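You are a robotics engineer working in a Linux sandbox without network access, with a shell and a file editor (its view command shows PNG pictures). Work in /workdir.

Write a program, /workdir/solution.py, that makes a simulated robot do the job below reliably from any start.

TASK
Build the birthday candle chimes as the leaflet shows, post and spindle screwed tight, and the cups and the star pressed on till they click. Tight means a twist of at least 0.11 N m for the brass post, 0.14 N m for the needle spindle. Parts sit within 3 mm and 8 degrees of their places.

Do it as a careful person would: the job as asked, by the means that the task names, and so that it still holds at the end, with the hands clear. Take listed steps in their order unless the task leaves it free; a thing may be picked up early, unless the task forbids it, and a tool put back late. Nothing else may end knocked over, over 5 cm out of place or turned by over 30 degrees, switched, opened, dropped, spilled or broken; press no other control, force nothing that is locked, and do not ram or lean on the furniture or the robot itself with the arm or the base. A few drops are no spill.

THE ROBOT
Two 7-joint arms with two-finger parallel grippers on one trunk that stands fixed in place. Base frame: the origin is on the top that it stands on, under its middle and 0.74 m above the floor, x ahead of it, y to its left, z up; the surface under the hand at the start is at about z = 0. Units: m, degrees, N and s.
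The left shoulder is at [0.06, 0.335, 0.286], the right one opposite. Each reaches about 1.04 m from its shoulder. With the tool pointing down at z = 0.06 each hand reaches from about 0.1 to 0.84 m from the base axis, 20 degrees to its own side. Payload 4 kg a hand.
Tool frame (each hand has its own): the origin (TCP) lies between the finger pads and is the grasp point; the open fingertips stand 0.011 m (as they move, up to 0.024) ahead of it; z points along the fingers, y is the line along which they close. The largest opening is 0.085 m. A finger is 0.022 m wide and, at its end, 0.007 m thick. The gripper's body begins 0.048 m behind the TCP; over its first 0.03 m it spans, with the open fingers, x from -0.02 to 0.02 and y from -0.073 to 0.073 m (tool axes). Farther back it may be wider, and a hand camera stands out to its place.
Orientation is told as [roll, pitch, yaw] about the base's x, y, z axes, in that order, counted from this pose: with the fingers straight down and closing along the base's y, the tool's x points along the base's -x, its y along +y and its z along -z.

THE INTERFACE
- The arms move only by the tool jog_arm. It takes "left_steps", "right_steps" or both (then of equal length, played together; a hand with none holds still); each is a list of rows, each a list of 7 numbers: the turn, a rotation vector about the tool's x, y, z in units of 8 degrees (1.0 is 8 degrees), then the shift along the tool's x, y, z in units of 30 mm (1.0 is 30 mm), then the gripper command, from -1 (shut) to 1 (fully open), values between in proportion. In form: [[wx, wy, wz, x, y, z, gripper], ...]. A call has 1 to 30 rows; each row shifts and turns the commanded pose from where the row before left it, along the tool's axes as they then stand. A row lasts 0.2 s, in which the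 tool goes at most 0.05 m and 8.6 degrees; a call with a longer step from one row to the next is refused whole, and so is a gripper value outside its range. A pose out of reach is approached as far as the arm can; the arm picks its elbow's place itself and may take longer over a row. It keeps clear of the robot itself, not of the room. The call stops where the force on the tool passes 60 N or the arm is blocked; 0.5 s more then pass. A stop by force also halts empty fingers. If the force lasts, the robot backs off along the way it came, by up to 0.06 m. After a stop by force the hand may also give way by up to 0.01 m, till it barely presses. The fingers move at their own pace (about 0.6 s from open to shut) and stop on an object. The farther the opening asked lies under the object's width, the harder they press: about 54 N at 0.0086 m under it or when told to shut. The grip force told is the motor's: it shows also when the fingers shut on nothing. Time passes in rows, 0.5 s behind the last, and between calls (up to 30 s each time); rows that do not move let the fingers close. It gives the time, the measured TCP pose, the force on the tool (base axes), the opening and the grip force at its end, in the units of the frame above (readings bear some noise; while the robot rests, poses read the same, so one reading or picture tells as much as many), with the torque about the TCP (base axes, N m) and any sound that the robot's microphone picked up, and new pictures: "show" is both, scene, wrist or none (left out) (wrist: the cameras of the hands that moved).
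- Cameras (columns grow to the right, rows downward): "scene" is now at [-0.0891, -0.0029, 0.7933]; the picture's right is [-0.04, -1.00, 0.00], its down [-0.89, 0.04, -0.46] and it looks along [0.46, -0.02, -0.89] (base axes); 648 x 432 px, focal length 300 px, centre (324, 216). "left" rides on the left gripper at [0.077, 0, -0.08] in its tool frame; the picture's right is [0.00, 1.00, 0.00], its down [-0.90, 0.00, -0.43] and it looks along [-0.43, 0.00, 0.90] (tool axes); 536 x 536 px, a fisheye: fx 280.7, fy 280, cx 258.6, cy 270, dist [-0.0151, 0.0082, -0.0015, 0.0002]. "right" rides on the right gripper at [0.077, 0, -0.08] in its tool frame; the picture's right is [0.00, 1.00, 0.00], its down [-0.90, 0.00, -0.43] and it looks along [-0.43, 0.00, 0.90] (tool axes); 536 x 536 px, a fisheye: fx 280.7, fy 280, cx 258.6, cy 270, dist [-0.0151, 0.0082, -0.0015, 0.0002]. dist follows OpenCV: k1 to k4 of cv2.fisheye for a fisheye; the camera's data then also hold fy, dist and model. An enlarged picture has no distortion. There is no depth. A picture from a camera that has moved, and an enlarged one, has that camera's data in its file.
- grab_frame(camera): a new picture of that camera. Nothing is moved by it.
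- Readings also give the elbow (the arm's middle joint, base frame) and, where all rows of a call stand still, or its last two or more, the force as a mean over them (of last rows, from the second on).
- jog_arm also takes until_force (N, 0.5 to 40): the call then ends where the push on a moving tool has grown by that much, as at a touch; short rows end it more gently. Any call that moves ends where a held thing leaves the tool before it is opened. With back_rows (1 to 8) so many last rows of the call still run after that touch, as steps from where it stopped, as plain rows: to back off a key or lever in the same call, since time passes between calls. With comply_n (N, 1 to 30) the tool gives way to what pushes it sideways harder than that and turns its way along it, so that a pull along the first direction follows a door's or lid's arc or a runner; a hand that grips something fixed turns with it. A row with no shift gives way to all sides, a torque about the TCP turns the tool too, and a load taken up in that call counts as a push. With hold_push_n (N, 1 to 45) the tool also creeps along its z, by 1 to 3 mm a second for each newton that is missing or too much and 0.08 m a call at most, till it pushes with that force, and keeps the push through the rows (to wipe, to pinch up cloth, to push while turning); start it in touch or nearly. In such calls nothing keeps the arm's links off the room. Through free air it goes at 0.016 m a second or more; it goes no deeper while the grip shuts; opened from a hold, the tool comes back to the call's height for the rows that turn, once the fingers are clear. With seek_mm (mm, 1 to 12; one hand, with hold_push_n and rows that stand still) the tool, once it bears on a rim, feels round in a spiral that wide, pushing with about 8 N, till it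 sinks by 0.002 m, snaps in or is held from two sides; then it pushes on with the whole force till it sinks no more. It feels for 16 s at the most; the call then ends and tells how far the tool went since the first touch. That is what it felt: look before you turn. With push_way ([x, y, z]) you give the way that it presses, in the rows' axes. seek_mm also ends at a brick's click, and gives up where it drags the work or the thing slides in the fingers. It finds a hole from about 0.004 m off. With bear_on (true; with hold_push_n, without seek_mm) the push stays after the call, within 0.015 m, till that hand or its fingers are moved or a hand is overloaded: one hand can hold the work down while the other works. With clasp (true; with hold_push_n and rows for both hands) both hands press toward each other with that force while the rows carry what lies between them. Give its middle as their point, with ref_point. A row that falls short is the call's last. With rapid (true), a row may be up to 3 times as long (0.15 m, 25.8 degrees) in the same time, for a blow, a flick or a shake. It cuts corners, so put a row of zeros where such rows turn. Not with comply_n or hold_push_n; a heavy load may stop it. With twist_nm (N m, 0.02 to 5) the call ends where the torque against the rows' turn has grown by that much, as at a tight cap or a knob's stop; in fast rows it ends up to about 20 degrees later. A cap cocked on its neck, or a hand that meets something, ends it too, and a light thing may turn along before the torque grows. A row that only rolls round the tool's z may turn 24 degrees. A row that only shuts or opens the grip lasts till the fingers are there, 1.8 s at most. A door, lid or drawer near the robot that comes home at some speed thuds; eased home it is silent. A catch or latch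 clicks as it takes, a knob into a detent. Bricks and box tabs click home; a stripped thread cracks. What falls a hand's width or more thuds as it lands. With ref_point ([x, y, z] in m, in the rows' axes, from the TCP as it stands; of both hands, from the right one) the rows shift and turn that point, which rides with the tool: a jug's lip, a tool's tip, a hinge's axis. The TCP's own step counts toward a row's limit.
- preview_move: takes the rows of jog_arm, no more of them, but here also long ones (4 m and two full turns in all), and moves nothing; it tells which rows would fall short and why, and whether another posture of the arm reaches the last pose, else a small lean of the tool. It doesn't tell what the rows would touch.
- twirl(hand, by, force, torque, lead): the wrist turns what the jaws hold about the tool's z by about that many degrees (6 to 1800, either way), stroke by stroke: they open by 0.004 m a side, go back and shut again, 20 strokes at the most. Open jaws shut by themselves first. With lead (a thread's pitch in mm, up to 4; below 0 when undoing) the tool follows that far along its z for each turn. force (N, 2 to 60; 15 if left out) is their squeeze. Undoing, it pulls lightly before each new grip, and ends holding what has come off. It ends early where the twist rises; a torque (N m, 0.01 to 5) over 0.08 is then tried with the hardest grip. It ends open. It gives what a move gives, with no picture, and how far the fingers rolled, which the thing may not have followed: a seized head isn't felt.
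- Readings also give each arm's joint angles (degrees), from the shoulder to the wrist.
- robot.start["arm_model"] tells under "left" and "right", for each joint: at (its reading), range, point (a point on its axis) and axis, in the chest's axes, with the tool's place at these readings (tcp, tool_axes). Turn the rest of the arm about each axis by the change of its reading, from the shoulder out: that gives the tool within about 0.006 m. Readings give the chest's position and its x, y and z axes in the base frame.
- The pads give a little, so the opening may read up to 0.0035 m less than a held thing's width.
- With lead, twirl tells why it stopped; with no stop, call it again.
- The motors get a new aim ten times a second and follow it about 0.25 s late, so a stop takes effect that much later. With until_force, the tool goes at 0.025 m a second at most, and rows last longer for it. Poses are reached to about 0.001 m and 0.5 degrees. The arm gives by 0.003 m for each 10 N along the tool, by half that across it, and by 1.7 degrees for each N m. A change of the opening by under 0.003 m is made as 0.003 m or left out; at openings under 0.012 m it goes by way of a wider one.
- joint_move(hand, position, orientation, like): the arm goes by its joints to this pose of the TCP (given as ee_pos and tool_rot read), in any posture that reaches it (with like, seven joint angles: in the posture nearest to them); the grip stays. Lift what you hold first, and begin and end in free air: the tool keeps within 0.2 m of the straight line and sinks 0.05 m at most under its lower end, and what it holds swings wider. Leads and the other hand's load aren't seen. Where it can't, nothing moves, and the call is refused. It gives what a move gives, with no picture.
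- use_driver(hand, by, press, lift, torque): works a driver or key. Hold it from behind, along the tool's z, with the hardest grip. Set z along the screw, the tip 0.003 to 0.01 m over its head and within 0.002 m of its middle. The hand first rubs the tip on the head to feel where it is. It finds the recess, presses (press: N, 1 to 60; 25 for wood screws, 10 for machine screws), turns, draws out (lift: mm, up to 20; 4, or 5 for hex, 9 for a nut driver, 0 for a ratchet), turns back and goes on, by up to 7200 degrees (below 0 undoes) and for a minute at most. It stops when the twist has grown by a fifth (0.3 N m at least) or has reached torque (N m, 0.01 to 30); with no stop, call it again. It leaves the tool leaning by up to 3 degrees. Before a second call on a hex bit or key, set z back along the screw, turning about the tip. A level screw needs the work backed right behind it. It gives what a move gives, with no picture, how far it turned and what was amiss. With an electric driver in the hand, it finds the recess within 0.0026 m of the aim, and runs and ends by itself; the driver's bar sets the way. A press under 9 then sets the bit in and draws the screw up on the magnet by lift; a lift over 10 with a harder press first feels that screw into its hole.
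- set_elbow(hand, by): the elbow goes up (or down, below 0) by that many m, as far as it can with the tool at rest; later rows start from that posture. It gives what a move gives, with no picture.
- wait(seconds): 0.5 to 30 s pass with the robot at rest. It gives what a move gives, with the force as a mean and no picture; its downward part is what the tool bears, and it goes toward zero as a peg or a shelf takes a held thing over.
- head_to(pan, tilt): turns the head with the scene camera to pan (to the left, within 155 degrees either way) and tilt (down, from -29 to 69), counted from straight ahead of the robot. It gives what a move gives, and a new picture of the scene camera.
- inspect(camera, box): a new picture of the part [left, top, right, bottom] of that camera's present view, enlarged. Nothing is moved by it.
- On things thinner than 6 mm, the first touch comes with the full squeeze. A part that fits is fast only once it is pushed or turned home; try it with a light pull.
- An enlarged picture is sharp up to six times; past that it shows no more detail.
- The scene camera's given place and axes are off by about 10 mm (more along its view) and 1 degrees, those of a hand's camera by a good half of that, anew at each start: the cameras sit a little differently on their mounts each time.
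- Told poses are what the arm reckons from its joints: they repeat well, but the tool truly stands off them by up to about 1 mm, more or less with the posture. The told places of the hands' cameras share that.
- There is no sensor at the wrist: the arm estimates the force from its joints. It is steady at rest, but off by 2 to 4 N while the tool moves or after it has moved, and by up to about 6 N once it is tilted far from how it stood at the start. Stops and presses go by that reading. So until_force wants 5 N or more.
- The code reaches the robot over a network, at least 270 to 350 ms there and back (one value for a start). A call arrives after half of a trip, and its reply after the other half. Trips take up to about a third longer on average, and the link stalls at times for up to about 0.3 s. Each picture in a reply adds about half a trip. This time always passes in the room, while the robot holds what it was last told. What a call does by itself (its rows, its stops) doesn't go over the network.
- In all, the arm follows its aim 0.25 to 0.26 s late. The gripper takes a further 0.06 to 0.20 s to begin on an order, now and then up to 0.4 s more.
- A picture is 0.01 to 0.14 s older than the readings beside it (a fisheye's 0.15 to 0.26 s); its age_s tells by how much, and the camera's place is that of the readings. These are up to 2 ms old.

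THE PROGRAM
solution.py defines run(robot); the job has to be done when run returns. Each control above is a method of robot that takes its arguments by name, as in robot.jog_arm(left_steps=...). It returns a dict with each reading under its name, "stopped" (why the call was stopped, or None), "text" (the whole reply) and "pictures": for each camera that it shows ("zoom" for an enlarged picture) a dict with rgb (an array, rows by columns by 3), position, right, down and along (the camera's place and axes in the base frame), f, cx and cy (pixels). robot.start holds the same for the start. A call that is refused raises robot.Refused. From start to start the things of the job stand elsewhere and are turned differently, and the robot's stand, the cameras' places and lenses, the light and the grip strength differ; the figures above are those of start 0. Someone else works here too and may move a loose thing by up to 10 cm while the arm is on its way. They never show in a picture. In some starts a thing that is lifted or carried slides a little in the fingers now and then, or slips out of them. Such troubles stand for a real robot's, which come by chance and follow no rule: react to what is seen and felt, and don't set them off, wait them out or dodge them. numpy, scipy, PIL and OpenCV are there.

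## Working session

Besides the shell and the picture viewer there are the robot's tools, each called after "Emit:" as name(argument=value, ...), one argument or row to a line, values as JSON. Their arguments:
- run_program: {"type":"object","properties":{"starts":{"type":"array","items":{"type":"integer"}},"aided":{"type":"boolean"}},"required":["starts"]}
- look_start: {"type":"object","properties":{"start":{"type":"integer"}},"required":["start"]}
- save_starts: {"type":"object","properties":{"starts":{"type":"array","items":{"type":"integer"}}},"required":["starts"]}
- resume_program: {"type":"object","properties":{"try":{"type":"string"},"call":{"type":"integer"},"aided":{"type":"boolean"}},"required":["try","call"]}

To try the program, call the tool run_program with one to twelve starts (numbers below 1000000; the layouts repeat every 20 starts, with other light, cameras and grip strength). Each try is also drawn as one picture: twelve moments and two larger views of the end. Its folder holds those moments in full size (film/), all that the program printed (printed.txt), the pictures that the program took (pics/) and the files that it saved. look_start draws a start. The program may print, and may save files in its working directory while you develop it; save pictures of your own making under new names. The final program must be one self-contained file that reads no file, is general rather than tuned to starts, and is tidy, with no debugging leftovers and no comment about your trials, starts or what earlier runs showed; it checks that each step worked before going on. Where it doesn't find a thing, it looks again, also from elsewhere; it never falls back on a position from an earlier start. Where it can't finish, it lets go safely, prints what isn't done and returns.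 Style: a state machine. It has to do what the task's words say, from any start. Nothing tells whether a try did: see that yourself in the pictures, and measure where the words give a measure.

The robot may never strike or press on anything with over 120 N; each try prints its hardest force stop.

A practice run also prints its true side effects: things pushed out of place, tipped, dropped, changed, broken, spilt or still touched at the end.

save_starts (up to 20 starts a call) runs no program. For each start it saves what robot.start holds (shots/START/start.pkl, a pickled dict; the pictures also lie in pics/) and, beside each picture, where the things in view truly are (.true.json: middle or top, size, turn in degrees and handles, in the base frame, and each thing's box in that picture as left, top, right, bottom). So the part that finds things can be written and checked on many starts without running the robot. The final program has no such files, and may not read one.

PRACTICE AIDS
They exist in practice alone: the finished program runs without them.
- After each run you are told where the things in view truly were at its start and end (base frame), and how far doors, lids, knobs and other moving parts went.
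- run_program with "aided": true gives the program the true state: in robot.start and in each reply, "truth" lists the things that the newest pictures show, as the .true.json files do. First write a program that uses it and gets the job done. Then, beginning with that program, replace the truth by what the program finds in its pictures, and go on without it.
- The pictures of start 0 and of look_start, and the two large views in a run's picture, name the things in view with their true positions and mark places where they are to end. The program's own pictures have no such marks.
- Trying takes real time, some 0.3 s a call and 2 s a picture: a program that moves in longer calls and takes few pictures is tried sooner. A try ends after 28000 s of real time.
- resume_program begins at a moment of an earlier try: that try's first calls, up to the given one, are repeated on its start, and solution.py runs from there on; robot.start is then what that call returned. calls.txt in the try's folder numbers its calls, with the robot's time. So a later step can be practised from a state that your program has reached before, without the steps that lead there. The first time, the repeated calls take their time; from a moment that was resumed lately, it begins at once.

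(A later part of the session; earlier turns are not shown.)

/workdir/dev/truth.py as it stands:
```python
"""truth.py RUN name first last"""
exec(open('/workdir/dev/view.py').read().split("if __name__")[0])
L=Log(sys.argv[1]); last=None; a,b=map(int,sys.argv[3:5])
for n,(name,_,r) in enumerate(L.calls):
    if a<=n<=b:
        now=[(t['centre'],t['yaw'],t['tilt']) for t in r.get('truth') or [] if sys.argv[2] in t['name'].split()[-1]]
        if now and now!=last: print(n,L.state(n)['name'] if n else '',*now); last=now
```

Emit:
run_program(
  starts=[213,215,205,200,216,218,212,210,201,203,206,207],
  aided=true,
)

```text
start 213: the program ran to its end; ended at 1403 s after 744 calls; force stops 0; side effects: none; picture: runs/032_start213/film.png
truly, at the start (base frame, m): blue chime base middle [0.266, 0.048, 0.019], turned -11.0 degrees; red chime candle middle [0.359, 0.39, 0.051], turned -90.0 degrees; red chime candle middle [0.359, 0.33, 0.051], turned -90.0 degrees; red chime candle middle [0.359, 0.27, 0.051], turned -90.0 degrees; red chime candle middle [0.359, 0.21, 0.051], turned -90.0 degrees; steel bell bracket middle [0.245, -0.174, 0.039], turned -91.0 degrees; copper bell middle [0.163, -0.306, 0.01], turned -146.0 degrees; copper bell middle [0.449, -0.176, 0.017], turned -34.0 degrees; brass vane wheel middle [0.382, -0.337, 0.053], turned 59.0 degrees; brass candle cup middle [0.221, 0.255, 0.017], turned 179.0 degrees; brass candle cup middle [0.421, 0.24, 0.017], turned 154.0 degrees; brass candle cup middle [0.421, 0.176, 0.017], turned 87.0 degrees; brass candle cup middle [0.229, 0.388, 0.015], turned 129.0 degrees; brass post middle [0.331, -0.13, 0.061], turned -91.0 degrees; needle spindle middle [0.465, -0.076, 0.008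], turned 27.0 degrees; yellow star middle [0.288, -0.224, 0.018], turned 5.0 degrees
truly, at the end (base frame, m): blue chime base middle [0.266, 0.049, 0.019], turned -11.0 degrees; red chime candle middle [0.299, -0.002, 0.071], turned 177.0 degrees; red chime candle middle [0.216, 0.015, 0.071], turned -161.0 degrees; red chime candle middle [0.232, 0.098, 0.071], turned -131.0 degrees; red chime candle middle [0.316, 0.081, 0.071], turned -116.0 degrees; steel bell bracket middle [0.266, 0.049, 0.123], turned -101.0 degrees; copper bell middle [0.274, 0.092, 0.124], turned -108.0 degrees; copper bell middle [0.258, 0.005, 0.124], turned 76.0 degrees; brass vane wheel middle [0.266, 0.049, 0.175], turned 170.0 degrees; brass candle cup middle [0.299, -0.001, 0.03], turned 153.0 degrees; brass candle cup middle [0.216, 0.015, 0.03], turned 85.0 degrees; brass candle cup middle [0.232, 0.099, 0.03], turned 46.0 degrees; brass candle cup middle [0.316, 0.082, 0.03], turned 150.0 degrees; brass post middle [0.266, 0.049, 0.075], turned -72.0 degrees; needle spindle middle [0.266, 0.049, 0.158], turned -12.0 degrees; yellow star middle [0.267, 0.048, 0.238], turned 81.0 degrees
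end 1402s pos1 cup4 can4 bra1 spi1 bel2 whe1 sta1

start 215: the program ran to its end; ended at 1430 s after 746 calls; force stops 0; side effects: none; picture: runs/032_start215/film.png
truly, at the start (base frame, m): blue chime base middle [0.253, 0.027, 0.019], turned -92.0 degrees; red chime candle middle [0.359, 0.39, 0.051], turned -90.0 degrees; red chime candle middle [0.359, 0.33, 0.051], turned -90.0 degrees; red chime candle middle [0.359, 0.27, 0.051], turned -90.0 degrees; red chime candle middle [0.359, 0.21, 0.051], turned -90.0 degrees; steel bell bracket middle [0.287, -0.18, 0.039], turned -95.0 degrees; copper bell middle [0.188, -0.224, 0.01], turned -72.0 degrees; copper bell middle [0.339, -0.243, 0.022], turned -28.0 degrees; brass vane wheel middle [0.401, -0.372, 0.053], turned -46.0 degrees; brass candle cup middle [0.392, 0.15, 0.017], turned 42.0 degrees; brass candle cup middle [0.342, 0.473, 0.017], turned 117.0 degrees; brass candle cup middle [0.218, 0.308, 0.017], turned -164.0 degrees; brass candle cup middle [0.251, 0.467, 0.017], turned -160.0 degrees; brass post middle [0.376, -0.142, 0.061], turned -95.0 degrees; needle spindle middle [0.444, 0.038, 0.008], turned 64.0 degrees; yellow star middle [0.268, -0.399, 0.011], turned 17.0 degrees
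truly, at the end (base frame, m): blue chime base middle [0.254, 0.026, 0.019], turned -92.0 degrees; red chime candle middle [0.294, -0.018, 0.071], turned -167.0 degrees; red chime candle middle [0.297, 0.067, 0.071], turned -138.0 degrees; red chime candle middle [0.213, 0.07, 0.071], turned -137.0 degrees; red chime candle middle [0.21, -0.015, 0.071], turned -138.0 degrees; steel bell bracket middle [0.254, 0.025, 0.123], turned -92.0 degrees; copper bell middle [0.256, 0.069, 0.124], turned -44.0 degrees; copper bell middle [0.253, -0.018, 0.124], turned 15.0 degrees; brass vane wheel middle [0.254, 0.026, 0.175], turned -47.0 degrees; brass candle cup middle [0.213, 0.07, 0.03], turned -35.0 degrees; brass candle cup middle [0.298, 0.067, 0.03], turned 41.0 degrees; brass candle cup middle [0.295, -0.018, 0.03], turned 160.0 degrees; brass candle cup middle [0.21, -0.015, 0.03], turned 108.0 degrees; brass post middle [0.254, 0.026, 0.075], turned -60.0 degrees; needle spindle middle [0.254, 0.026, 0.158], turned -14.0 degrees; yellow star middle [0.253, 0.025, 0.238], turned 87.0 degrees
carry: the post has left the fingers
pick: the cup has left the fingers
end 1430s pos1 cup4 can4 bra1 spi1 bel2 whe1 sta1

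start 205: the program ran to its end; ended at 1252 s after 686 calls; force stops 0; side effects: none; picture: runs/032_start205/film.png
truly, at the start (base frame, m): blue chime base middle [0.253, 0.047, 0.019], turned -178.0 degrees; red chime candle middle [0.315, 0.37, 0.051], turned -90.0 degrees; red chime candle middle [0.315, 0.31, 0.051], turned -90.0 degrees; red chime candle middle [0.314, 0.25, 0.051], turned -90.0 degrees; red chime candle middle [0.314, 0.19, 0.051], turned -90.0 degrees; steel bell bracket middle [0.209, -0.15, 0.039], turned -90.0 degrees; copper bell middle [0.344, -0.133, 0.022], turned 177.0 degrees; copper bell middle [0.287, -0.386, 0.01], turned 158.0 degrees; brass vane wheel middle [0.39, -0.309, 0.053], turned 12.0 degrees; brass candle cup middle [0.419, 0.294, 0.017], turned -105.0 degrees; brass candle cup middle [0.408, 0.372, 0.017], turned -105.0 degrees; brass candle cup middle [0.154, 0.245, 0.017], turned -159.0 degrees; brass candle cup middle [0.18, 0.478, 0.017], turned 45.0 degrees; brass post middle [0.294, -0.105, 0.061], turned -90.0 degrees; needle spindle middle [0.138, -0.107, 0.008], turned -123.0 degrees; yellow star middle [0.19, -0.318, 0.018], turned 149.0 degrees
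truly, at the end (base frame, m): blue chime base middle [0.254, 0.049, 0.019], turned -177.0 degrees; red chime candle middle [0.298, 0.009, 0.071], turned -162.0 degrees; red chime candle middle [0.209, 0.09, 0.071], turned -147.0 degrees; red chime candle middle [0.294, 0.094, 0.071], turned -117.0 degrees; red chime candle middle [0.214, 0.004, 0.071], turned -116.0 degrees; steel bell bracket middle [0.253, 0.049, 0.123], turned -87.0 degrees; copper bell middle [0.25, 0.093, 0.124], turned -164.0 degrees; copper bell middle [0.256, 0.005, 0.124], turned 176.0 degrees; brass vane wheel middle [0.254, 0.049, 0.175], turned 3.0 degrees; brass candle cup middle [0.209, 0.089, 0.03], turned -163.0 degrees; brass candle cup middle [0.293, 0.094, 0.03], turned -162.0 degrees; brass candle cup middle [0.298, 0.009, 0.03], turned 145.0 degrees; brass candle cup middle [0.214, 0.004, 0.03], turned 79.0 degrees; brass post middle [0.254, 0.049, 0.075], turned -72.0 degrees; needle spindle middle [0.254, 0.049, 0.158], turned 58.0 degrees; yellow star middle [0.254, 0.05, 0.238], turned 94.0 degrees
end 1252s pos1 cup4 can4 bra1 spi1 bel2 whe1 sta1

start 200: the program ran to its end; ended at 1286 s after 687 calls; force stops 0; side effects: none; picture: runs/032_start200/film.png
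truly, at the start (base frame, m): blue chime base middle [0.216, 0.05, 0.019], turned 171.0 degrees; red chime candle middle [0.358, 0.387, 0.051], turned -88.0 degrees; red chime candle middle [0.361, 0.327, 0.051], turned -88.0 degrees; red chime candle middle [0.363, 0.267, 0.051], turned -88.0 degrees; red chime candle middle [0.365, 0.207, 0.051], turned -88.0 degrees; steel bell bracket middle [0.256, -0.177, 0.039], turned -97.0 degrees; copper bell middle [0.468, -0.134, 0.016], turned 99.0 degrees; copper bell middle [0.199, -0.207, 0.016], turned 64.0 degrees; brass vane wheel middle [0.416, -0.301, 0.053], turned -91.0 degrees; brass candle cup middle [0.197, 0.421, 0.017], turned 106.0 degrees; brass candle cup middle [0.348, 0.437, 0.015], turned -27.0 degrees; brass candle cup middle [0.182, 0.217, 0.017], turned 95.0 degrees; brass candle cup middle [0.441, 0.328, 0.017], turned -118.0 degrees; brass post middle [0.346, -0.143, 0.061], turned -97.0 degrees; needle spindle middle [0.234, -0.419, 0.008], turned 11.0 degrees; yellow star middle [0.313, -0.151, 0.018], turned 92.0 degrees
truly, at the end (base frame, m): blue chime base middle [0.217, 0.05, 0.019], turned 172.0 degrees; red chime candle middle [0.168, 0.015, 0.071], turned 173.0 degrees; red chime candle middle [0.253, 0.002, 0.071], turned -171.0 degrees; red chime candle middle [0.265, 0.086, 0.071], turned -141.0 degrees; red chime candle middle [0.181, 0.098, 0.071], turned -140.0 degrees; steel bell bracket middle [0.216, 0.05, 0.123], turned -99.0 degrees; copper bell middle [0.21, 0.006, 0.124], turned -149.0 degrees; copper bell middle [0.223, 0.093, 0.124], turned 130.0 degrees; brass vane wheel middle [0.217, 0.05, 0.175], turned -7.0 degrees; brass candle cup middle [0.168, 0.014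, 0.03], turned 52.0 degrees; brass candle cup middle [0.265, 0.086, 0.03], turned 77.0 degrees; brass candle cup middle [0.252, 0.002, 0.03], turned 72.0 degrees; brass candle cup middle [0.181, 0.098, 0.03], turned 164.0 degrees; brass post middle [0.217, 0.05, 0.075], turned -59.0 degrees; needle spindle middle [0.217, 0.05, 0.158], turned 30.0 degrees; yellow star middle [0.218, 0.05, 0.238], turned -98.0 degrees
end 1286s pos1 cup4 can4 bra1 spi1 bel2 whe1 sta1

start 216: the program ran to its end; ended at 1272 s after 698 calls; force stops 0; side effects: none; picture: runs/032_start216/film.png
truly, at the start (base frame, m): blue chime base middle [0.27, 0.038, 0.019], turned 84.0 degrees; red chime candle middle [0.359, 0.39, 0.051], turned -90.0 degrees; red chime candle middle [0.359, 0.33, 0.051], turned -90.0 degrees; red chime candle middle [0.359, 0.27, 0.051], turned -90.0 degrees; red chime candle middle [0.359, 0.21, 0.051], turned -90.0 degrees; steel bell bracket middle [0.259, -0.15, 0.039], turned -90.0 degrees; copper bell middle [0.435, -0.089, 0.022], turned -64.0 degrees; copper bell middle [0.331, -0.382, 0.01], turned 155.0 degrees; brass vane wheel middle [0.374, -0.27, 0.065], turned -90.0 degrees; brass candle cup middle [0.409, 0.438, 0.017], turned 135.0 degrees; brass candle cup middle [0.429, 0.343, 0.017], turned -71.0 degrees; brass candle cup middle [0.45, 0.008, 0.017], turned 131.0 degrees; brass candle cup middle [0.196, 0.367, 0.017], turned -46.0 degrees; brass post middle [0.344, -0.105, 0.061], turned -90.0 degrees; needle spindle middle [0.181, -0.284, 0.008], turned -70.0 degrees; yellow star middle [0.208, -0.34, 0.009], turned 52.0 degrees
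truly, at the end (base frame, m): blue chime base middle [0.27, 0.04, 0.019], turned 83.0 degrees; red chime candle middle [0.307, -0.008, 0.071], turned -172.0 degrees; red chime candle middle [0.317, 0.077, 0.071], turned -156.0 degrees; red chime candle middle [0.233, 0.086, 0.071], turned -142.0 degrees; red chime candle middle [0.223, 0.002, 0.071], turned -142.0 degrees; steel bell bracket middle [0.27, 0.04, 0.123], turned -97.0 degrees; copper bell middle [0.265, -0.003, 0.124], turned -40.0 degrees; copper bell middle [0.275, 0.084, 0.124], turned -166.0 degrees; brass vane wheel middle [0.27, 0.04, 0.175], turned -97.0 degrees; brass candle cup middle [0.223, 0.002, 0.03], turned 83.0 degrees; brass candle cup middle [0.317, 0.077, 0.03], turned -138.0 degrees; brass candle cup middle [0.233, 0.087, 0.03], turned 110.0 degrees; brass candle cup middle [0.307, -0.008, 0.03], turned -143.0 degrees; brass post middle [0.27, 0.04, 0.075], turned -66.0 degrees; needle spindle middle [0.27, 0.04, 0.158], turned -8.0 degrees; yellow star middle [0.27, 0.041, 0.238], turned -97.0 degrees
end 1272s pos1 cup4 can4 bra1 spi1 bel2 whe1 sta1

start 218: the program ran to its end; ended at 1391 s after 758 calls; force stops 0; side effects: none; picture: runs/032_start218/film.png
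truly, at the start (base frame, m): blue chime base middle [0.383, 0.159, 0.019], turned 170.0 degrees; red chime candle middle [0.359, 0.49, 0.051], turned -90.0 degrees; red chime candle middle [0.359, 0.43, 0.051], turned -90.0 degrees; red chime candle middle [0.359, 0.37, 0.051], turned -90.0 degrees; red chime candle middle [0.359, 0.31, 0.051], turned -90.0 degrees; steel bell bracket middle [0.17, -0.088, 0.039], turned -79.0 degrees; copper bell middle [0.284, -0.154, 0.022], turned 154.0 degrees; copper bell middle [0.125, -0.12, 0.016], turned -162.0 degrees; brass vane wheel middle [0.243, -0.323, 0.053], turned -99.0 degrees; brass candle cup middle [0.164, 0.227, 0.017], turned -169.0 degrees; brass candle cup middle [0.439, 0.496, 0.017], turned -106.0 degrees; brass candle cup middle [0.202, 0.435, 0.017], turned 82.0 degrees; brass candle cup middle [0.227, 0.553, 0.017], turned -155.0 degrees; brass post middle [0.244, -0.027, 0.061], turned -79.0 degrees; needle spindle middle [0.165, 0.094, 0.008], turned -123.0 degrees; yellow star middle [0.142, -0.218, 0.012], turned -62.0 degrees
truly, at the end (base frame, m): blue chime base middle [0.382, 0.16, 0.019], turned 168.0 degrees; red chime candle middle [0.414, 0.11, 0.071], turned -147.0 degrees; red chime candle middle [0.348, 0.21, 0.071], turned -141.0 degrees; red chime candle middle [0.432, 0.193, 0.071], turned -116.0 degrees; red chime candle middle [0.331, 0.127, 0.071], turned -117.0 degrees; steel bell bracket middle [0.381, 0.161, 0.123], turned -11.0 degrees; copper bell middle [0.339, 0.169, 0.124], turned -168.0 degrees; copper bell middle [0.424, 0.153, 0.124], turned -143.0 degrees; brass vane wheel middle [0.382, 0.16, 0.175], turned -11.0 degrees; brass candle cup middle [0.415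, 0.11, 0.03], turned 150.0 degrees; brass candle cup middle [0.349, 0.21, 0.03], turned -149.0 degrees; brass candle cup middle [0.332, 0.127, 0.03], turned -6.0 degrees; brass candle cup middle [0.432, 0.193, 0.03], turned 119.0 degrees; brass post middle [0.382, 0.16, 0.075], turned -31.0 degrees; needle spindle middle [0.382, 0.16, 0.158], turned -112.0 degrees; yellow star middle [0.381, 0.161, 0.238], turned 169.0 degrees
insert: the bell has left the fingers
pick: the star has left the fingers
end 1391s pos1 cup4 can4 bra1 spi1 bel2 whe1 sta1

start 212: the program ran to its end; ended at 1416 s after 727 calls; force stops 0; side effects: none; picture: runs/032_start212/film.png
truly, at the start (base frame, m): blue chime base middle [0.335, -0.044, 0.019], turned -89.0 degrees; red chime candle middle [0.407, 0.291, 0.051], turned -89.0 degrees; red chime candle middle [0.408, 0.232, 0.051], turned -89.0 degrees; red chime candle middle [0.41, 0.172, 0.051], turned -89.0 degrees; red chime candle middle [0.411, 0.112, 0.051], turned -89.0 degrees; steel bell bracket middle [0.268, -0.263, 0.039], turned -88.0 degrees; copper bell middle [0.185, -0.279, 0.01], turned 159.0 degrees; copper bell middle [0.455, -0.177, 0.017], turned -148.0 degrees; brass vane wheel middle [0.454, -0.418, 0.053], turned -73.0 degrees; brass candle cup middle [0.224, 0.372, 0.017], turned -164.0 degrees; brass candle cup middle [0.188, 0.063, 0.017], turned -73.0 degrees; brass candle cup middle [0.173, 0.173, 0.017], turned 180.0 degrees; brass candle cup middle [0.215, 0.244, 0.017], turned -53.0 degrees; brass post middle [0.351, -0.215, 0.061], turned -88.0 degrees; needle spindle middle [0.191, -0.095, 0.008], turned 168.0 degrees; yellow star middle [0.187, -0.434, 0.006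], turned -141.0 degrees
truly, at the end (base frame, m): blue chime base middle [0.335, -0.043, 0.019], turned -89.0 degrees; red chime candle middle [0.291, -0.002, 0.071], turned -148.0 degrees; red chime candle middle [0.292, -0.087, 0.071], turned -132.0 degrees; red chime candle middle [0.378, -0.085, 0.071], turned -117.0 degrees; red chime candle middle [0.376, -0.001, 0.071], turned -102.0 degrees; steel bell bracket middle [0.335, -0.043, 0.123], turned -89.0 degrees; copper bell middle [0.334, 0.001, 0.124], turned 175.0 degrees; copper bell middle [0.336, -0.087, 0.124], turned -115.0 degrees; brass vane wheel middle [0.335, -0.043, 0.175], turned 45.0 degrees; brass candle cup middle [0.378, -0.085, 0.03], turned -148.0 degrees; brass candle cup middle [0.376, 0.0, 0.03], turned -103.0 degrees; brass candle cup middle [0.291, -0.002, 0.03], turned 167.0 degrees; brass candle cup middle [0.293, -0.087, 0.03], turned -97.0 degrees; brass post middle [0.335, -0.043, 0.075], turned -63.0 degrees; needle spindle middle [0.335, -0.043, 0.158], turned 19.0 degrees; yellow star middle [0.334, -0.043, 0.238], turned 90.0 degrees
approach: the candle is no longer there
end 1416s pos1 cup4 can4 bra1 spi1 bel2 whe1 sta1

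start 210: the program ran to its end; ended at 2922 s after 1417 calls; force stops 0; side effects: none; picture: runs/032_start210/film.png
truly, at the start (base frame, m): blue chime base middle [0.239, -0.099, 0.019], turned -94.0 degrees; red chime candle middle [0.306, 0.244, 0.051], turned -94.0 degrees; red chime candle middle [0.302, 0.185, 0.051], turned -94.0 degrees; red chime candle middle [0.298, 0.125, 0.051], turned -94.0 degrees; red chime candle middle [0.295, 0.065, 0.051], turned -94.0 degrees; steel bell bracket middle [0.186, -0.293, 0.039], turned -91.0 degrees; copper bell middle [0.37, -0.207, 0.01], turned -170.0 degrees; copper bell middle [0.428, -0.374, 0.01], turned 180.0 degrees; brass vane wheel middle [0.327, -0.478, 0.053], turned -13.0 degrees; brass candle cup middle [0.381, 0.063, 0.017], turned 151.0 degrees; brass candle cup middle [0.117, 0.095, 0.017], turned -23.0 degrees; brass candle cup middle [0.398, -0.116, 0.017], turned 44.0 degrees; brass candle cup middle [0.212, 0.338, 0.017], turned -138.0 degrees; brass post middle [0.272, -0.25, 0.061], turned -91.0 degrees; needle spindle middle [0.283, -0.323, 0.02], turned -6.0 degrees; yellow star middle [0.199, -0.532, 0.006], turned -127.0 degrees
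truly, at the end (base frame, m): blue chime base middle [0.238, -0.099, 0.019], turned -94.0 degrees; red chime candle middle [0.192, -0.139, 0.071], turned -143.0 degrees; red chime candle middle [0.278, -0.145, 0.071], turned -112.0 degrees; red chime candle middle [0.199, -0.054, 0.071], turned -97.0 degrees; red chime candle middle [0.283, -0.06, 0.071], turned -111.0 degrees; steel bell bracket middle [0.238, -0.1, 0.123], turned -88.0 degrees; copper bell middle [0.239, -0.144, 0.124], turned 100.0 degrees; copper bell middle [0.237, -0.056, 0.124], turned -167.0 degrees; brass vane wheel middle [0.238, -0.099, 0.175], turned -179.0 degrees; brass candle cup middle [0.283, -0.06, 0.03], turned 131.0 degrees; brass candle cup middle [0.192, -0.139, 0.03], turned -72.0 degrees; brass candle cup middle [0.277, -0.145, 0.03], turned 103.0 degrees; brass candle cup middle [0.198, -0.054, 0.03], turned -66.0 degrees; brass post middle [0.238, -0.099, 0.075], turned -74.0 degrees; needle spindle middle [0.238, -0.099, 0.158], turned -26.0 degrees; yellow star middle [0.239, -0.1, 0.238], turned -89.0 degrees
approach: the cup is no longer there
carry: the bell has left the fingers
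pick: the bell has left the fingers
check: the bell does not sit in its place
insert: the bell does not go in
insert: the right hand did not get there: it fell short
insert: the bell does not go in
find: no bell lies where one was expected
insert: the bell does not go in
set_down: the bell has left the fingers
pick: the fingers closed to 39 mm instead of 43 mm
pick: the fingers closed to 38 mm instead of 43 mm
pick: the fingers closed to 44 mm instead of 48 mm
set_down: the star has left the fingers
end 2921s pos1 cup4 can4 bra1 spi1 bel2 whe1 sta1

start 201: the program ran to its end; ended at 1482 s after 805 calls; force stops 0; side effects: none; picture: runs/032_start201/film.png
truly, at the start (base frame, m): blue chime base middle [0.384, -0.153, 0.019], turned -97.0 degrees; red chime candle middle [0.318, 0.194, 0.051], turned -108.0 degrees; red chime candle middle [0.3, 0.137, 0.051], turned -108.0 degrees; red chime candle middle [0.281, 0.08, 0.051], turned -108.0 degrees; red chime candle middle [0.262, 0.023, 0.051], turned -108.0 degrees; steel bell bracket middle [0.25, -0.353, 0.039], turned -91.0 degrees; copper bell middle [0.25, -0.198, 0.01], turned -64.0 degrees; copper bell middle [0.413, -0.422, 0.022], turned 28.0 degrees; brass vane wheel middle [0.365, -0.531, 0.053], turned -17.0 degrees; brass candle cup middle [0.478, 0.099, 0.017], turned -126.0 degrees; brass candle cup middle [0.14, 0.068, 0.015], turned -120.0 degrees; brass candle cup middle [0.235, -0.046, 0.017], turned -103.0 degrees; brass candle cup middle [0.375, 0.229, 0.017], turned 147.0 degrees; brass post middle [0.336, -0.31, 0.061], turned -91.0 degrees; needle spindle middle [0.185, -0.224, 0.008], turned -82.0 degrees; yellow star middle [0.209, -0.277, 0.006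], turned -60.0 degrees
truly, at the end (base frame, m): blue chime base middle [0.383, -0.153, 0.019], turned -97.0 degrees; red chime candle middle [0.336, -0.189, 0.071], turned -139.0 degrees; red chime candle middle [0.346, -0.106, 0.071], turned -145.0 degrees; red chime candle middle [0.421, -0.199, 0.071], turned -161.0 degrees; red chime candle middle [0.431, -0.115, 0.071], turned -143.0 degrees; steel bell bracket middle [0.383, -0.153, 0.123], turned -94.0 degrees; copper bell middle [0.38, -0.196, 0.124], turned -61.0 degrees; copper bell middle [0.387, -0.109, 0.124], turned 97.0 degrees; brass vane wheel middle [0.383, -0.152, 0.175], turned 175.0 degrees; brass candle cup middle [0.346, -0.106, 0.03], turned -153.0 degrees; brass candle cup middle [0.42, -0.2, 0.03], turned -179.0 degrees; brass candle cup middle [0.43, -0.115, 0.03], turned -176.0 degrees; brass candle cup middle [0.336, -0.19, 0.03], turned 112.0 degrees; brass post middle [0.383, -0.153, 0.075], turned -68.0 degrees; needle spindle middle [0.383, -0.153, 0.158], turned 108.0 degrees; yellow star middle [0.384, -0.152, 0.238], turned 86.0 degrees
approach: the cup is no longer there
pick: the bell has left the fingers
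end 1482s pos1 cup4 can4 bra1 spi1 bel2 whe1 sta1

start 203: the program ran to its end; ended at 1290 s after 695 calls; force stops 0; side effects: none; picture: runs/032_start203/film.png
truly, at the start (base frame, m): blue chime base middle [0.211, 0.054, 0.019], turned 87.0 degrees; red chime candle middle [0.33, 0.4, 0.051], turned -112.0 degrees; red chime candle middle [0.308, 0.344, 0.051], turned -112.0 degrees; red chime candle middle [0.286, 0.288, 0.051], turned -112.0 degrees; red chime candle middle [0.264, 0.233, 0.051], turned -112.0 degrees; steel bell bracket middle [0.267, -0.176, 0.039], turned -98.0 degrees; copper bell middle [0.224, -0.334, 0.022], turned 9.0 degrees; copper bell middle [0.417, -0.176, 0.022], turned -155.0 degrees; brass vane wheel middle [0.44, -0.333, 0.053], turned 98.0 degrees; brass candle cup middle [0.45, 0.141, 0.017], turned 121.0 degrees; brass candle cup middle [0.161, 0.332, 0.015], turned -101.0 degrees; brass candle cup middle [0.43, 0.304, 0.017], turned 169.0 degrees; brass candle cup middle [0.428, 0.396, 0.017], turned 89.0 degrees; brass post middle [0.358, -0.143, 0.061], turned -98.0 degrees; needle spindle middle [0.383, 0.117, 0.008], turned 77.0 degrees; yellow star middle [0.157, -0.297, 0.006], turned 162.0 degrees
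truly, at the end (base frame, m): blue chime base middle [0.211, 0.054, 0.019], turned 87.0 degrees; red chime candle middle [0.171, 0.098, 0.071], turned 154.0 degrees; red chime candle middle [0.251, 0.009, 0.071], turned -173.0 degrees; red chime candle middle [0.255, 0.094, 0.071], turned -174.0 degrees; red chime candle middle [0.167, 0.013, 0.071], turned -145.0 degrees; steel bell bracket middle [0.211, 0.054, 0.123], turned -92.0 degrees; copper bell middle [0.209, 0.01, 0.124], turned 23.0 degrees; copper bell middle [0.213, 0.098, 0.124], turned -142.0 degrees; brass vane wheel middle [0.211, 0.054, 0.175], turned -179.0 degrees; brass candle cup middle [0.171, 0.098, 0.03], turned 118.0 degrees; brass candle cup middle [0.251, 0.009, 0.03], turned -78.0 degrees; brass candle cup middle [0.167, 0.013, 0.03], turned 92.0 degrees; brass candle cup middle [0.255, 0.094, 0.03], turned 11.0 degrees; brass post middle [0.211, 0.054, 0.075], turned -71.0 degrees; needle spindle middle [0.211, 0.054, 0.158], turned -59.0 degrees; yellow star middle [0.212, 0.053, 0.238], turned -92.0 degrees
end 1290s pos1 cup4 can4 bra1 spi1 bel2 whe1 sta1

start 206: the program ran to its end; ended at 1382 s after 737 calls; force stops 0; side effects: none; picture: runs/032_start206/film.png
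truly, at the start (base frame, m): blue chime base middle [0.358, -0.059, 0.019], turned -14.0 degrees; red chime candle middle [0.36, 0.279, 0.051], turned -89.0 degrees; red chime candle middle [0.361, 0.219, 0.051], turned -89.0 degrees; red chime candle middle [0.363, 0.159, 0.051], turned -89.0 degrees; red chime candle middle [0.364, 0.099, 0.051], turned -89.0 degrees; steel bell bracket middle [0.247, -0.25, 0.039], turned -90.0 degrees; copper bell middle [0.174, -0.321, 0.01], turned 173.0 degrees; copper bell middle [0.404, -0.252, 0.022], turned 160.0 degrees; brass vane wheel middle [0.181, -0.43, 0.053], turned 94.0 degrees; brass candle cup middle [0.225, 0.326, 0.017], turned -155.0 degrees; brass candle cup middle [0.214, 0.257, 0.017], turned 90.0 degrees; brass candle cup middle [0.295, 0.35, 0.017], turned 9.0 degrees; brass candle cup middle [0.419, 0.143, 0.017], turned -121.0 degrees; brass post middle [0.332, -0.204, 0.06], turned -90.0 degrees; needle spindle middle [0.336, -0.326, 0.02], turned -9.0 degrees; yellow star middle [0.206, -0.068, 0.006], turned 65.0 degrees
truly, at the end (base frame, m): blue chime base middle [0.358, -0.059, 0.019], turned -14.0 degrees; red chime candle middle [0.327, -0.008, 0.071], turned -133.0 degrees; red chime candle middle [0.307, -0.09, 0.071], turned -119.0 degrees; red chime candle middle [0.389, -0.11, 0.071], turned -103.0 degrees; red chime candle middle [0.409, -0.028, 0.071], turned -102.0 degrees; steel bell bracket middle [0.358, -0.059, 0.123], turned -104.0 degrees; copper bell middle [0.347, -0.101, 0.124], turned -164.0 degrees; copper bell middle [0.368, -0.017, 0.124], turned -124.0 degrees; brass vane wheel middle [0.358, -0.059, 0.175], turned -60.0 degrees; brass candle cup middle [0.409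, -0.029, 0.03], turned -138.0 degrees; brass candle cup middle [0.327, -0.008, 0.03], turned 61.0 degrees; brass candle cup middle [0.306, -0.09, 0.03], turned -34.0 degrees; brass candle cup middle [0.388, -0.111, 0.03], turned -165.0 degrees; brass post middle [0.358, -0.059, 0.075], turned -87.0 degrees; needle spindle middle [0.358, -0.059, 0.158], turned 136.0 degrees; yellow star middle [0.358, -0.059, 0.238], turned 75.0 degrees
end 1382s pos1 cup4 can4 bra1 spi1 bel2 whe1 sta1

start 207: the program ran to its end; ended at 1345 s after 712 calls; force stops 0; side effects: none; picture: runs/032_start207/film.png
truly, at the start (base frame, m): blue chime base middle [0.314, -0.05, 0.019], turned -90.0 degrees; red chime candle middle [0.353, 0.308, 0.051], turned -90.0 degrees; red chime candle middle [0.353, 0.248, 0.051], turned -90.0 degrees; red chime candle middle [0.353, 0.188, 0.051], turned -90.0 degrees; red chime candle middle [0.353, 0.128, 0.051], turned -90.0 degrees; steel bell bracket middle [0.295, -0.251, 0.039], turned -90.0 degrees; copper bell middle [0.179, -0.147, 0.01], turned 155.0 degrees; copper bell middle [0.178, -0.344, 0.01], turned 5.0 degrees; brass vane wheel middle [0.405, -0.425, 0.053], turned -76.0 degrees; brass candle cup middle [0.194, -0.016, 0.017], turned -71.0 degrees; brass candle cup middle [0.434, 0.252, 0.017], turned -131.0 degrees; brass candle cup middle [0.431, 0.317, 0.017], turned -42.0 degrees; brass candle cup middle [0.192, 0.298, 0.017], turned -154.0 degrees; brass post middle [0.38, -0.206, 0.061], turned -90.0 degrees; needle spindle middle [0.438, -0.006, 0.008], turned -3.0 degrees; yellow star middle [0.451, -0.273, 0.018], turned -165.0 degrees
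truly, at the end (base frame, m): blue chime base middle [0.312, -0.051, 0.019], turned -90.0 degrees; red chime candle middle [0.355, -0.009, 0.071], turned -150.0 degrees; red chime candle middle [0.27, -0.008, 0.071], turned -137.0 degrees; red chime candle middle [0.354, -0.094, 0.071], turned -120.0 degrees; red chime candle middle [0.269, -0.093, 0.071], turned -120.0 degrees; steel bell bracket middle [0.312, -0.05, 0.123], turned -88.0 degrees; copper bell middle [0.313, -0.094, 0.124], turned 157.0 degrees; copper bell middle [0.31, -0.006, 0.124], turned 50.0 degrees; brass vane wheel middle [0.312, -0.051, 0.175], turned -88.0 degrees; brass candle cup middle [0.354, -0.009, 0.03], turned -100.0 degrees; brass candle cup middle [0.27, -0.008, 0.03], turned -177.0 degrees; brass candle cup middle [0.269, -0.093, 0.03], turned -101.0 degrees; brass candle cup middle [0.354, -0.093, 0.03], turned 148.0 degrees; brass post middle [0.312, -0.051, 0.075], turned -76.0 degrees; needle spindle middle [0.312, -0.051, 0.158], turned -3.0 degrees; yellow star middle [0.312, -0.05, 0.238], turned -88.0 degrees
approach: the cup is no longer there
end 1345s pos1 cup4 can4 bra1 spi1 bel2 whe1 sta1
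```

```bash
cd /workdir; sed -n '/bell/,$p' runs/032_start210/trace.txt | cut -c1-150 | awk '{ $1=$1 };1' | head -120; python3 dev/truth.py 032_start210 bracket 400 1417 | tail -22
```

```text
1158 #619 r choose bell cpu 0.0 -> FIND
1158 #619 r find bell cpu 0.9 bel0.66 bel0.85 bel0.85 bel0.76 bel0.85 bel0.85 bel0.77 -> PLAN
1169 #624 r plan bell cpu 0.7 cost 2.1 -> APPROACH
1169 #626 r approach bell cpu 0.5 bel0.68 bel0.68 bel0.56 bel0.70 -> PICK
1177 #630 r pick bell cpu 0.0 -> CARRY
1185 #633 r carry bell cpu 0.1 -> TROUBLE the bell has left the fingers
1187 #635 r recover bell cpu 0.0 -> REVIEW
1190 #637 r review bell cpu 7.3 bas0.33 bas0.32 bas0.31 bas0.31 bas0.30 bas0.32 bas0.56 -> CHOOSE
1194 #640 r choose bell cpu 0.0 -> FIND
1194 #640 r find bell cpu 1.4 bel0.33 bel0.79 bel0.77 bel0.78 bel0.80 bel0.80 bel0.59 -> PLAN
1206 #646 r plan bell cpu 4.3 cost 3.4* -> APPROACH
1206 #647 r approach bell cpu 0.7 bel0.78 bel0.78 bel0.33 bel0.80 -> PICK
1223 #652 r pick bell cpu 0.0 -> SET_DOWN
1231 #655 r set_down bell cpu 1.1 -> REVIEW
1249 #661 r review bell cpu 9.8 bas0.32 bas0.30 bas0.30 bas0.31 bas0.30 bas0.31 bas0.54 -> CHOOSE
1254 #664 r choose bell cpu 0.0 -> FIND
1254 #664 r find bell cpu 1.3 bel0.31 bel0.88 bel0.88 bel0.88 bel0.83 bel0.83 bel0.69 -> PLAN
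1267 #670 r plan bell cpu 4.7 cost 3.3* -> APPROACH
1267 #671 r approach bell cpu 1.2 bel0.51 bel0.59 bel0.59 bel0.59 bel0.39 bel0.14 bel0.79 -> PICK
1280 #675 r pick bell cpu 0.0 -> SET_DOWN
1289 #678 r set_down bell cpu 1.2 -> REVIEW
1306 #684 r review bell cpu 8.6 bas0.34 bas0.31 bas0.31 bas0.31 bas0.30 bas0.34 bas0.57 -> CHOOSE
1313 #687 l choose bell cpu 0.1 -> FIND
1328 #689 l find bell cpu 1.5 bel0.31 bel0.88 bel0.89 bel0.89 bel0.87 bel0.87 bel0.76 -> PLAN
1333 #695 l plan bell cpu 4.7 cost 3.8* -> APPROACH
1333 #696 l approach bell cpu 1.6 bel0.64 bel0.63 bel0.54 bel0.53 bel0.64 bel0.42 bel0.82 -> PICK
1347 #700 l pick bell cpu 0.0 -> TROUBLE the bell has left the fingers
1355 #703 l recover bell cpu 0.1 -> REVIEW
1359 #705 l review bell cpu 8.6 bas0.31 bas0.30 bas0.29 bas0.30 bas0.30 bas0.30 bas0.56 -> CHOOSE
1363 #708 l choose bell cpu 0.0 -> FIND
1363 #708 l find bell cpu 1.3 bel0.30 bel0.81 bel0.81 bel0.80 bel0.79 bel0.78 bel0.53 -> PLAN
1375 #714 l plan bell cpu 4.6 cost 3.4* -> APPROACH
1375 #715 l approach bell cpu 0.6 bel0.73 bel0.73 bel0.36 bel0.82 -> PLAN
1388 #719 l plan bell cpu 4.8 cost 3.3* -> APPROACH
1388 #720 l approach bell cpu 0.9 bel0.70 bel0.70 bel0.31 bel0.81 -> PICK
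1398 #724 l pick bell cpu 0.0 -> SET_DOWN
1406 #727 l set_down bell cpu 1.1 -> REVIEW
1422 #733 l review bell cpu 9.1 bas0.33 bas0.30 bas0.30 bas0.30 bas0.29 bas0.30 bas0.57 -> CHOOSE
1427 #736 r choose bell cpu 0.1 -> FIND
1443 #738 r find bell cpu 2.1 bel0.30 bel0.87 bel0.89 bel0.88 bel0.84 bel0.84 bel0.73 -> PLAN
1447 #744 r plan bell cpu15.6 cost 4.6* -> APPROACH
1447 #745 r approach bell cpu 0.7 bel0.74 bel0.73 bel0.44 bel0.77 -> PICK
1471 #749 r pick bell cpu 0.0 -> SET_DOWN
1479 #752 r set_down bell cpu 0.5 -> REVIEW
1496 #758 r review bell cpu 8.3 bas0.32 bas0.32 bas0.31 bas0.31 bas0.31 bas0.33 bas0.57 -> CHOOSE
1501 #761 l choose bell cpu 0.1 -> FIND
1516 #763 l find bell cpu 1.3 bel0.31 bel0.84 bel0.85 bel0.85 bel0.85 bel0.85 bel0.66 -> PLAN
1522 #769 l plan bell cpu 5.5 cost 3.9* -> APPROACH
1522 #770 l approach bell cpu 1.5 bel0.51 bel0.49 bel0.62 bel0.65 bel0.65 bel0.36 bel0.78 -> PLAN
1538 #774 l plan bell cpu 3.7 cost 3.5* -> APPROACH
1538 #775 l approach bell cpu 2.4 bel0.39 bel0.30 bel0.37 bel0.61 bel0.60 bel0.28 bel0.80 -> PICK
1547 #779 l pick bell cpu 0.0 -> SET_DOWN
1558 #782 l set_down bell cpu 1.1 -> REVIEW
1572 #787 l review bell cpu 8.5 bas0.33 bas0.30 bas0.29 bas0.29 bas0.31 bas0.31 bas0.57 -> CHOOSE
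1585 #792 r choose bell cpu 0.1 -> FIND
1602 #795 r find bell cpu 2.0 bel0.37 bel0.88 bel0.86 bel0.89 bel0.85 bel0.85 bel0.80 -> PLAN
1606 #801 r plan bell cpu 2.4 cost 1.8 -> APPROACH
1606 #803 r approach bell cpu 1.6 bel0.53 bel0.56 bel0.54 bel0.55 bel0.21 bel0.20 bel0.48 -> PICK
1616 #806 r pick bell cpu 0.0 -> CARRY
1625 #809 r carry bell cpu 1.5 bas0.63 bas0.64 bas0.64 bas0.64 bas0.64 -> INSERT
1629 #812 r insert bell cpu 0.8 bel0.42 bel0.52 bra0.55 bel0.45 bel0.53 bel0.51 bra0.67 -> CHECK
1671 #828 r check bell cpu 6.6 bas0.32 bas0.54 bas0.54 bas0.54 bas0.32 bel0.25 bel0.20 -> TROUBLE the bell does not sit in its place
1689 #841 r recover bell cpu 0.0 -> REVIEW
1695 #843 r review bell cpu 9.3 bas0.30 bas0.29 bas0.28 bas0.29 bas0.27 bas0.28 bas0.53 -> CHOOSE
1698 #846 r choose bell cpu 0.0 -> FIND
1698 #846 r find bell cpu 0.9 bel0.86 bel0.85 bel0.85 bel0.78 bel0.86 bel0.86 bel0.79 -> PLAN
1712 #851 r plan bell cpu 0.7 cost 1.8 -> APPROACH
1712 #853 r approach bell cpu 0.5 bel0.78 bel0.75 bel0.62 bel0.77 -> PICK
1721 #857 r pick bell cpu 0.0 -> CARRY
1729 #860 r carry bell cpu 1.8 bas0.34 bas0.60 bas0.60 bas0.60 bas0.60 -> INSERT
1733 #863 r insert bell cpu 1.6 bel0.72 bel0.73 bra0.22 bel0.70 bel0.71 bel0.71 bra0.43 -> TROUBLE the bell does not go in
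1796 #891 r recover bell cpu 0.0 -> SET_DOWN
1800 #893 r set_down bell cpu 1.0 -> REVIEW
1810 #898 r review bell cpu 8.1 bas0.32 bas0.32 bas0.32 bas0.32 bas0.32 bas0.33 bas0.58 -> CHOOSE
1814 #901 r choose bell cpu 0.0 -> FIND
1814 #901 r find bell cpu 1.3 bel0.36 bel0.89 bel0.90 bel0.89 bel0.80 bel0.44 bel0.35 -> PLAN
1826 #907 r plan bell cpu 2.5 cost 0.1 -> APPROACH
1826 #909 r approach bell cpu 0.6 bel0.75 bel0.28 bel0.17 bel0.74 -> PICK
1837 #913 r pick bell cpu 0.0 -> CARRY
1845 #916 r carry bell cpu 1.8 bas0.60 bas0.60 bas0.60 bas0.60 bas0.31 -> INSERT
1849 #919 r insert bell cpu 0.0 -> TROUBLE the right hand did not get there: it fell short
1854 #921 r recover bell cpu 0.0 -> SET_DOWN
1857 #923 r set_down bell cpu 0.9 -> REVIEW
1867 #928 r review bell cpu 6.2 bas0.32 bas0.31 bas0.31 bas0.31 bas0.32 bas0.32 bas0.57 -> CHOOSE
1872 #931 r choose bell cpu 0.0 -> FIND
1872 #931 r find bell cpu 1.4 bel0.39 bel0.87 bel0.88 bel0.86 bel0.81 bel0.42 bel0.36 -> PLAN
1882 #937 r plan bell cpu 5.2 cost 0.1 -> APPROACH
1882 #939 r approach bell cpu 0.6 bel0.71 bel0.21 bel0.17 bel0.63 -> PICK
1895 #943 r pick bell cpu 0.0 -> CARRY
1903 #946 r carry bell cpu 1.9 bas0.61 bas0.61 bas0.61 bas0.61 bas0.61 -> INSERT
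1907 #949 r insert bell cpu 1.8 bel0.57 bel0.59 bra0.50 bel0.57 bel0.61 bel0.61 bra0.54 -> TROUBLE the bell does not go in
1996 #978 r recover bell cpu 0.0 -> SET_DOWN
2000 #980 r set_down bell cpu 1.3 -> REVIEW
2011 #985 r review bell cpu 8.8 bas0.31 bas0.32 bas0.33 bas0.32 bas0.30 bas0.35 bas0.57 -> CHOOSE
2015 #988 r choose bell cpu 0.0 -> FIND
2015 #988 r find bell cpu 0.8 bel0.07 bel0.06 bel0.06 bel0.12 bel0.09 bel0.10 -> TROUBLE no bell lies where one was expected
2028 #993 r recover bell cpu 0.0 -> REVIEW
2033 #995 r review bell cpu 7.3 bas0.32 bas0.31 bas0.33 bas0.31 bas0.31 bas0.33 bas0.58 -> CHOOSE
2036 #998 r choose bell cpu 0.0 -> FIND
2036 #998 r find bell cpu 1.2 bel0.40 bel0.85 bel0.87 bel0.85 bel0.80 bel0.63 bel0.36 -> PLAN
2047 #1004r plan bell cpu 2.7 cost 0.1 -> APPROACH
2047 #1006r approach bell cpu 0.4 bel0.72 bel0.28 bel0.20 bel0.60 -> PICK
2058 #1010r pick bell cpu 0.0 -> CARRY
2065 #1013r carry bell cpu 1.5 bas0.60 bas0.59 bas0.60 bas0.60 bas0.33 -> INSERT
2070 #1016r insert bell cpu 1.7 bel0.66 bel0.66 bra0.47 bel0.52 bel0.60 bel0.59 bra0.47 -> TROUBLE the bell does not go in
2153 #1044r recover bell cpu 0.0 -> SET_DOWN
2157 #1046r set_down bell cpu 1.1 -> REVIEW
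2168 #1051r review bell cpu 7.9 bas0.32 bas0.32 bas0.33 bas0.31 bas0.31 bas0.33 bas0.58 -> CHOOSE
2172 #1054r choose bell cpu 0.0 -> FIND
2172 #1054r find bell cpu 1.0 bel0.39 bel0.85 bel0.85 bel0.86 bel0.80 bel0.46 bel0.38 -> PLAN
2184 #1060r plan bell cpu 2.5 cost 0.1 -> APPROACH
2184 #1062r approach bell cpu 0.4 bel0.70 bel0.26 bel0.18 bel0.59 -> PICK
2194 #1066r pick bell cpu 0.0 -> CARRY
2202 #1069r carry bell cpu 1.0 bas0.60 bas0.60 bas0.60 bas0.60 bas0.60 -> INSERT
2206 #1072r insert bell cpu 0.4 bel0.68 bel0.68 bel0.68 bra0.68 -> CHECK
2221 #1080r check bell cpu 0.1 bel0.80 -> CHOOSE
2221 #1081r choose bell cpu 0.0 -> SURVEY
2221 #1081l survey bell cpu 1.2 bel0.93 bel0.72 bel0.75 bel0.93 bel0.87 bel0.72 -> CHOOSE
2246 #1107l choose bell cpu 0.0 -> FIND
2246 #1107l find bell cpu 1.0 bel0.31 bel0.80 bel0.79 bel0.81 bel0.78 bel0.77 bel0.52 -> PLAN
609 tighten ([0.239, -0.1, 0.123], -95.0, 0)
825 insert ([0.239, -0.099, 0.123], -95.0, 0)
826 insert ([0.239, -0.1, 0.123], -95.0, 0)
870 insert ([0.239, -0.1, 0.123], -93.0, 0)
877 insert ([0.239, -0.1, 0.123], -89.0, 0)
920 insert ([0.239, -0.099, 0.123], -89.0, 0)
921 insert ([0.239, -0.1, 0.123], -89.0, 0)
954 insert ([0.239, -0.099, 0.123], -89.0, 0)
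955 insert ([0.239, -0.1, 0.123], -89.0, 0)
956 insert ([0.239, -0.1, 0.123], -90.0, 0)
963 insert ([0.239, -0.1, 0.123], -91.0, 0)
967 insert ([0.239, -0.099, 0.123], -91.0, 0)
969 insert ([0.239, -0.1, 0.123], -91.0, 0)
970 insert ([0.239, -0.1, 0.123], -84.0, 0)
977 insert ([0.239, -0.1, 0.123], -85.0, 0)
978 insert ([0.239, -0.1, 0.123], -84.0, 0)
1024 insert ([0.238, -0.1, 0.123], -82.0, 0)
1028 insert ([0.238, -0.1, 0.123], -83.0, 0)
1031 insert ([0.238, -0.1, 0.123], -85.0, 0)
1037 insert ([0.238, -0.1, 0.123], -84.0, 0)
1038 insert ([0.238, -0.1, 0.123], -86.0, 0)
1044 insert ([0.238, -0.1, 0.123], -88.0, 0)
```

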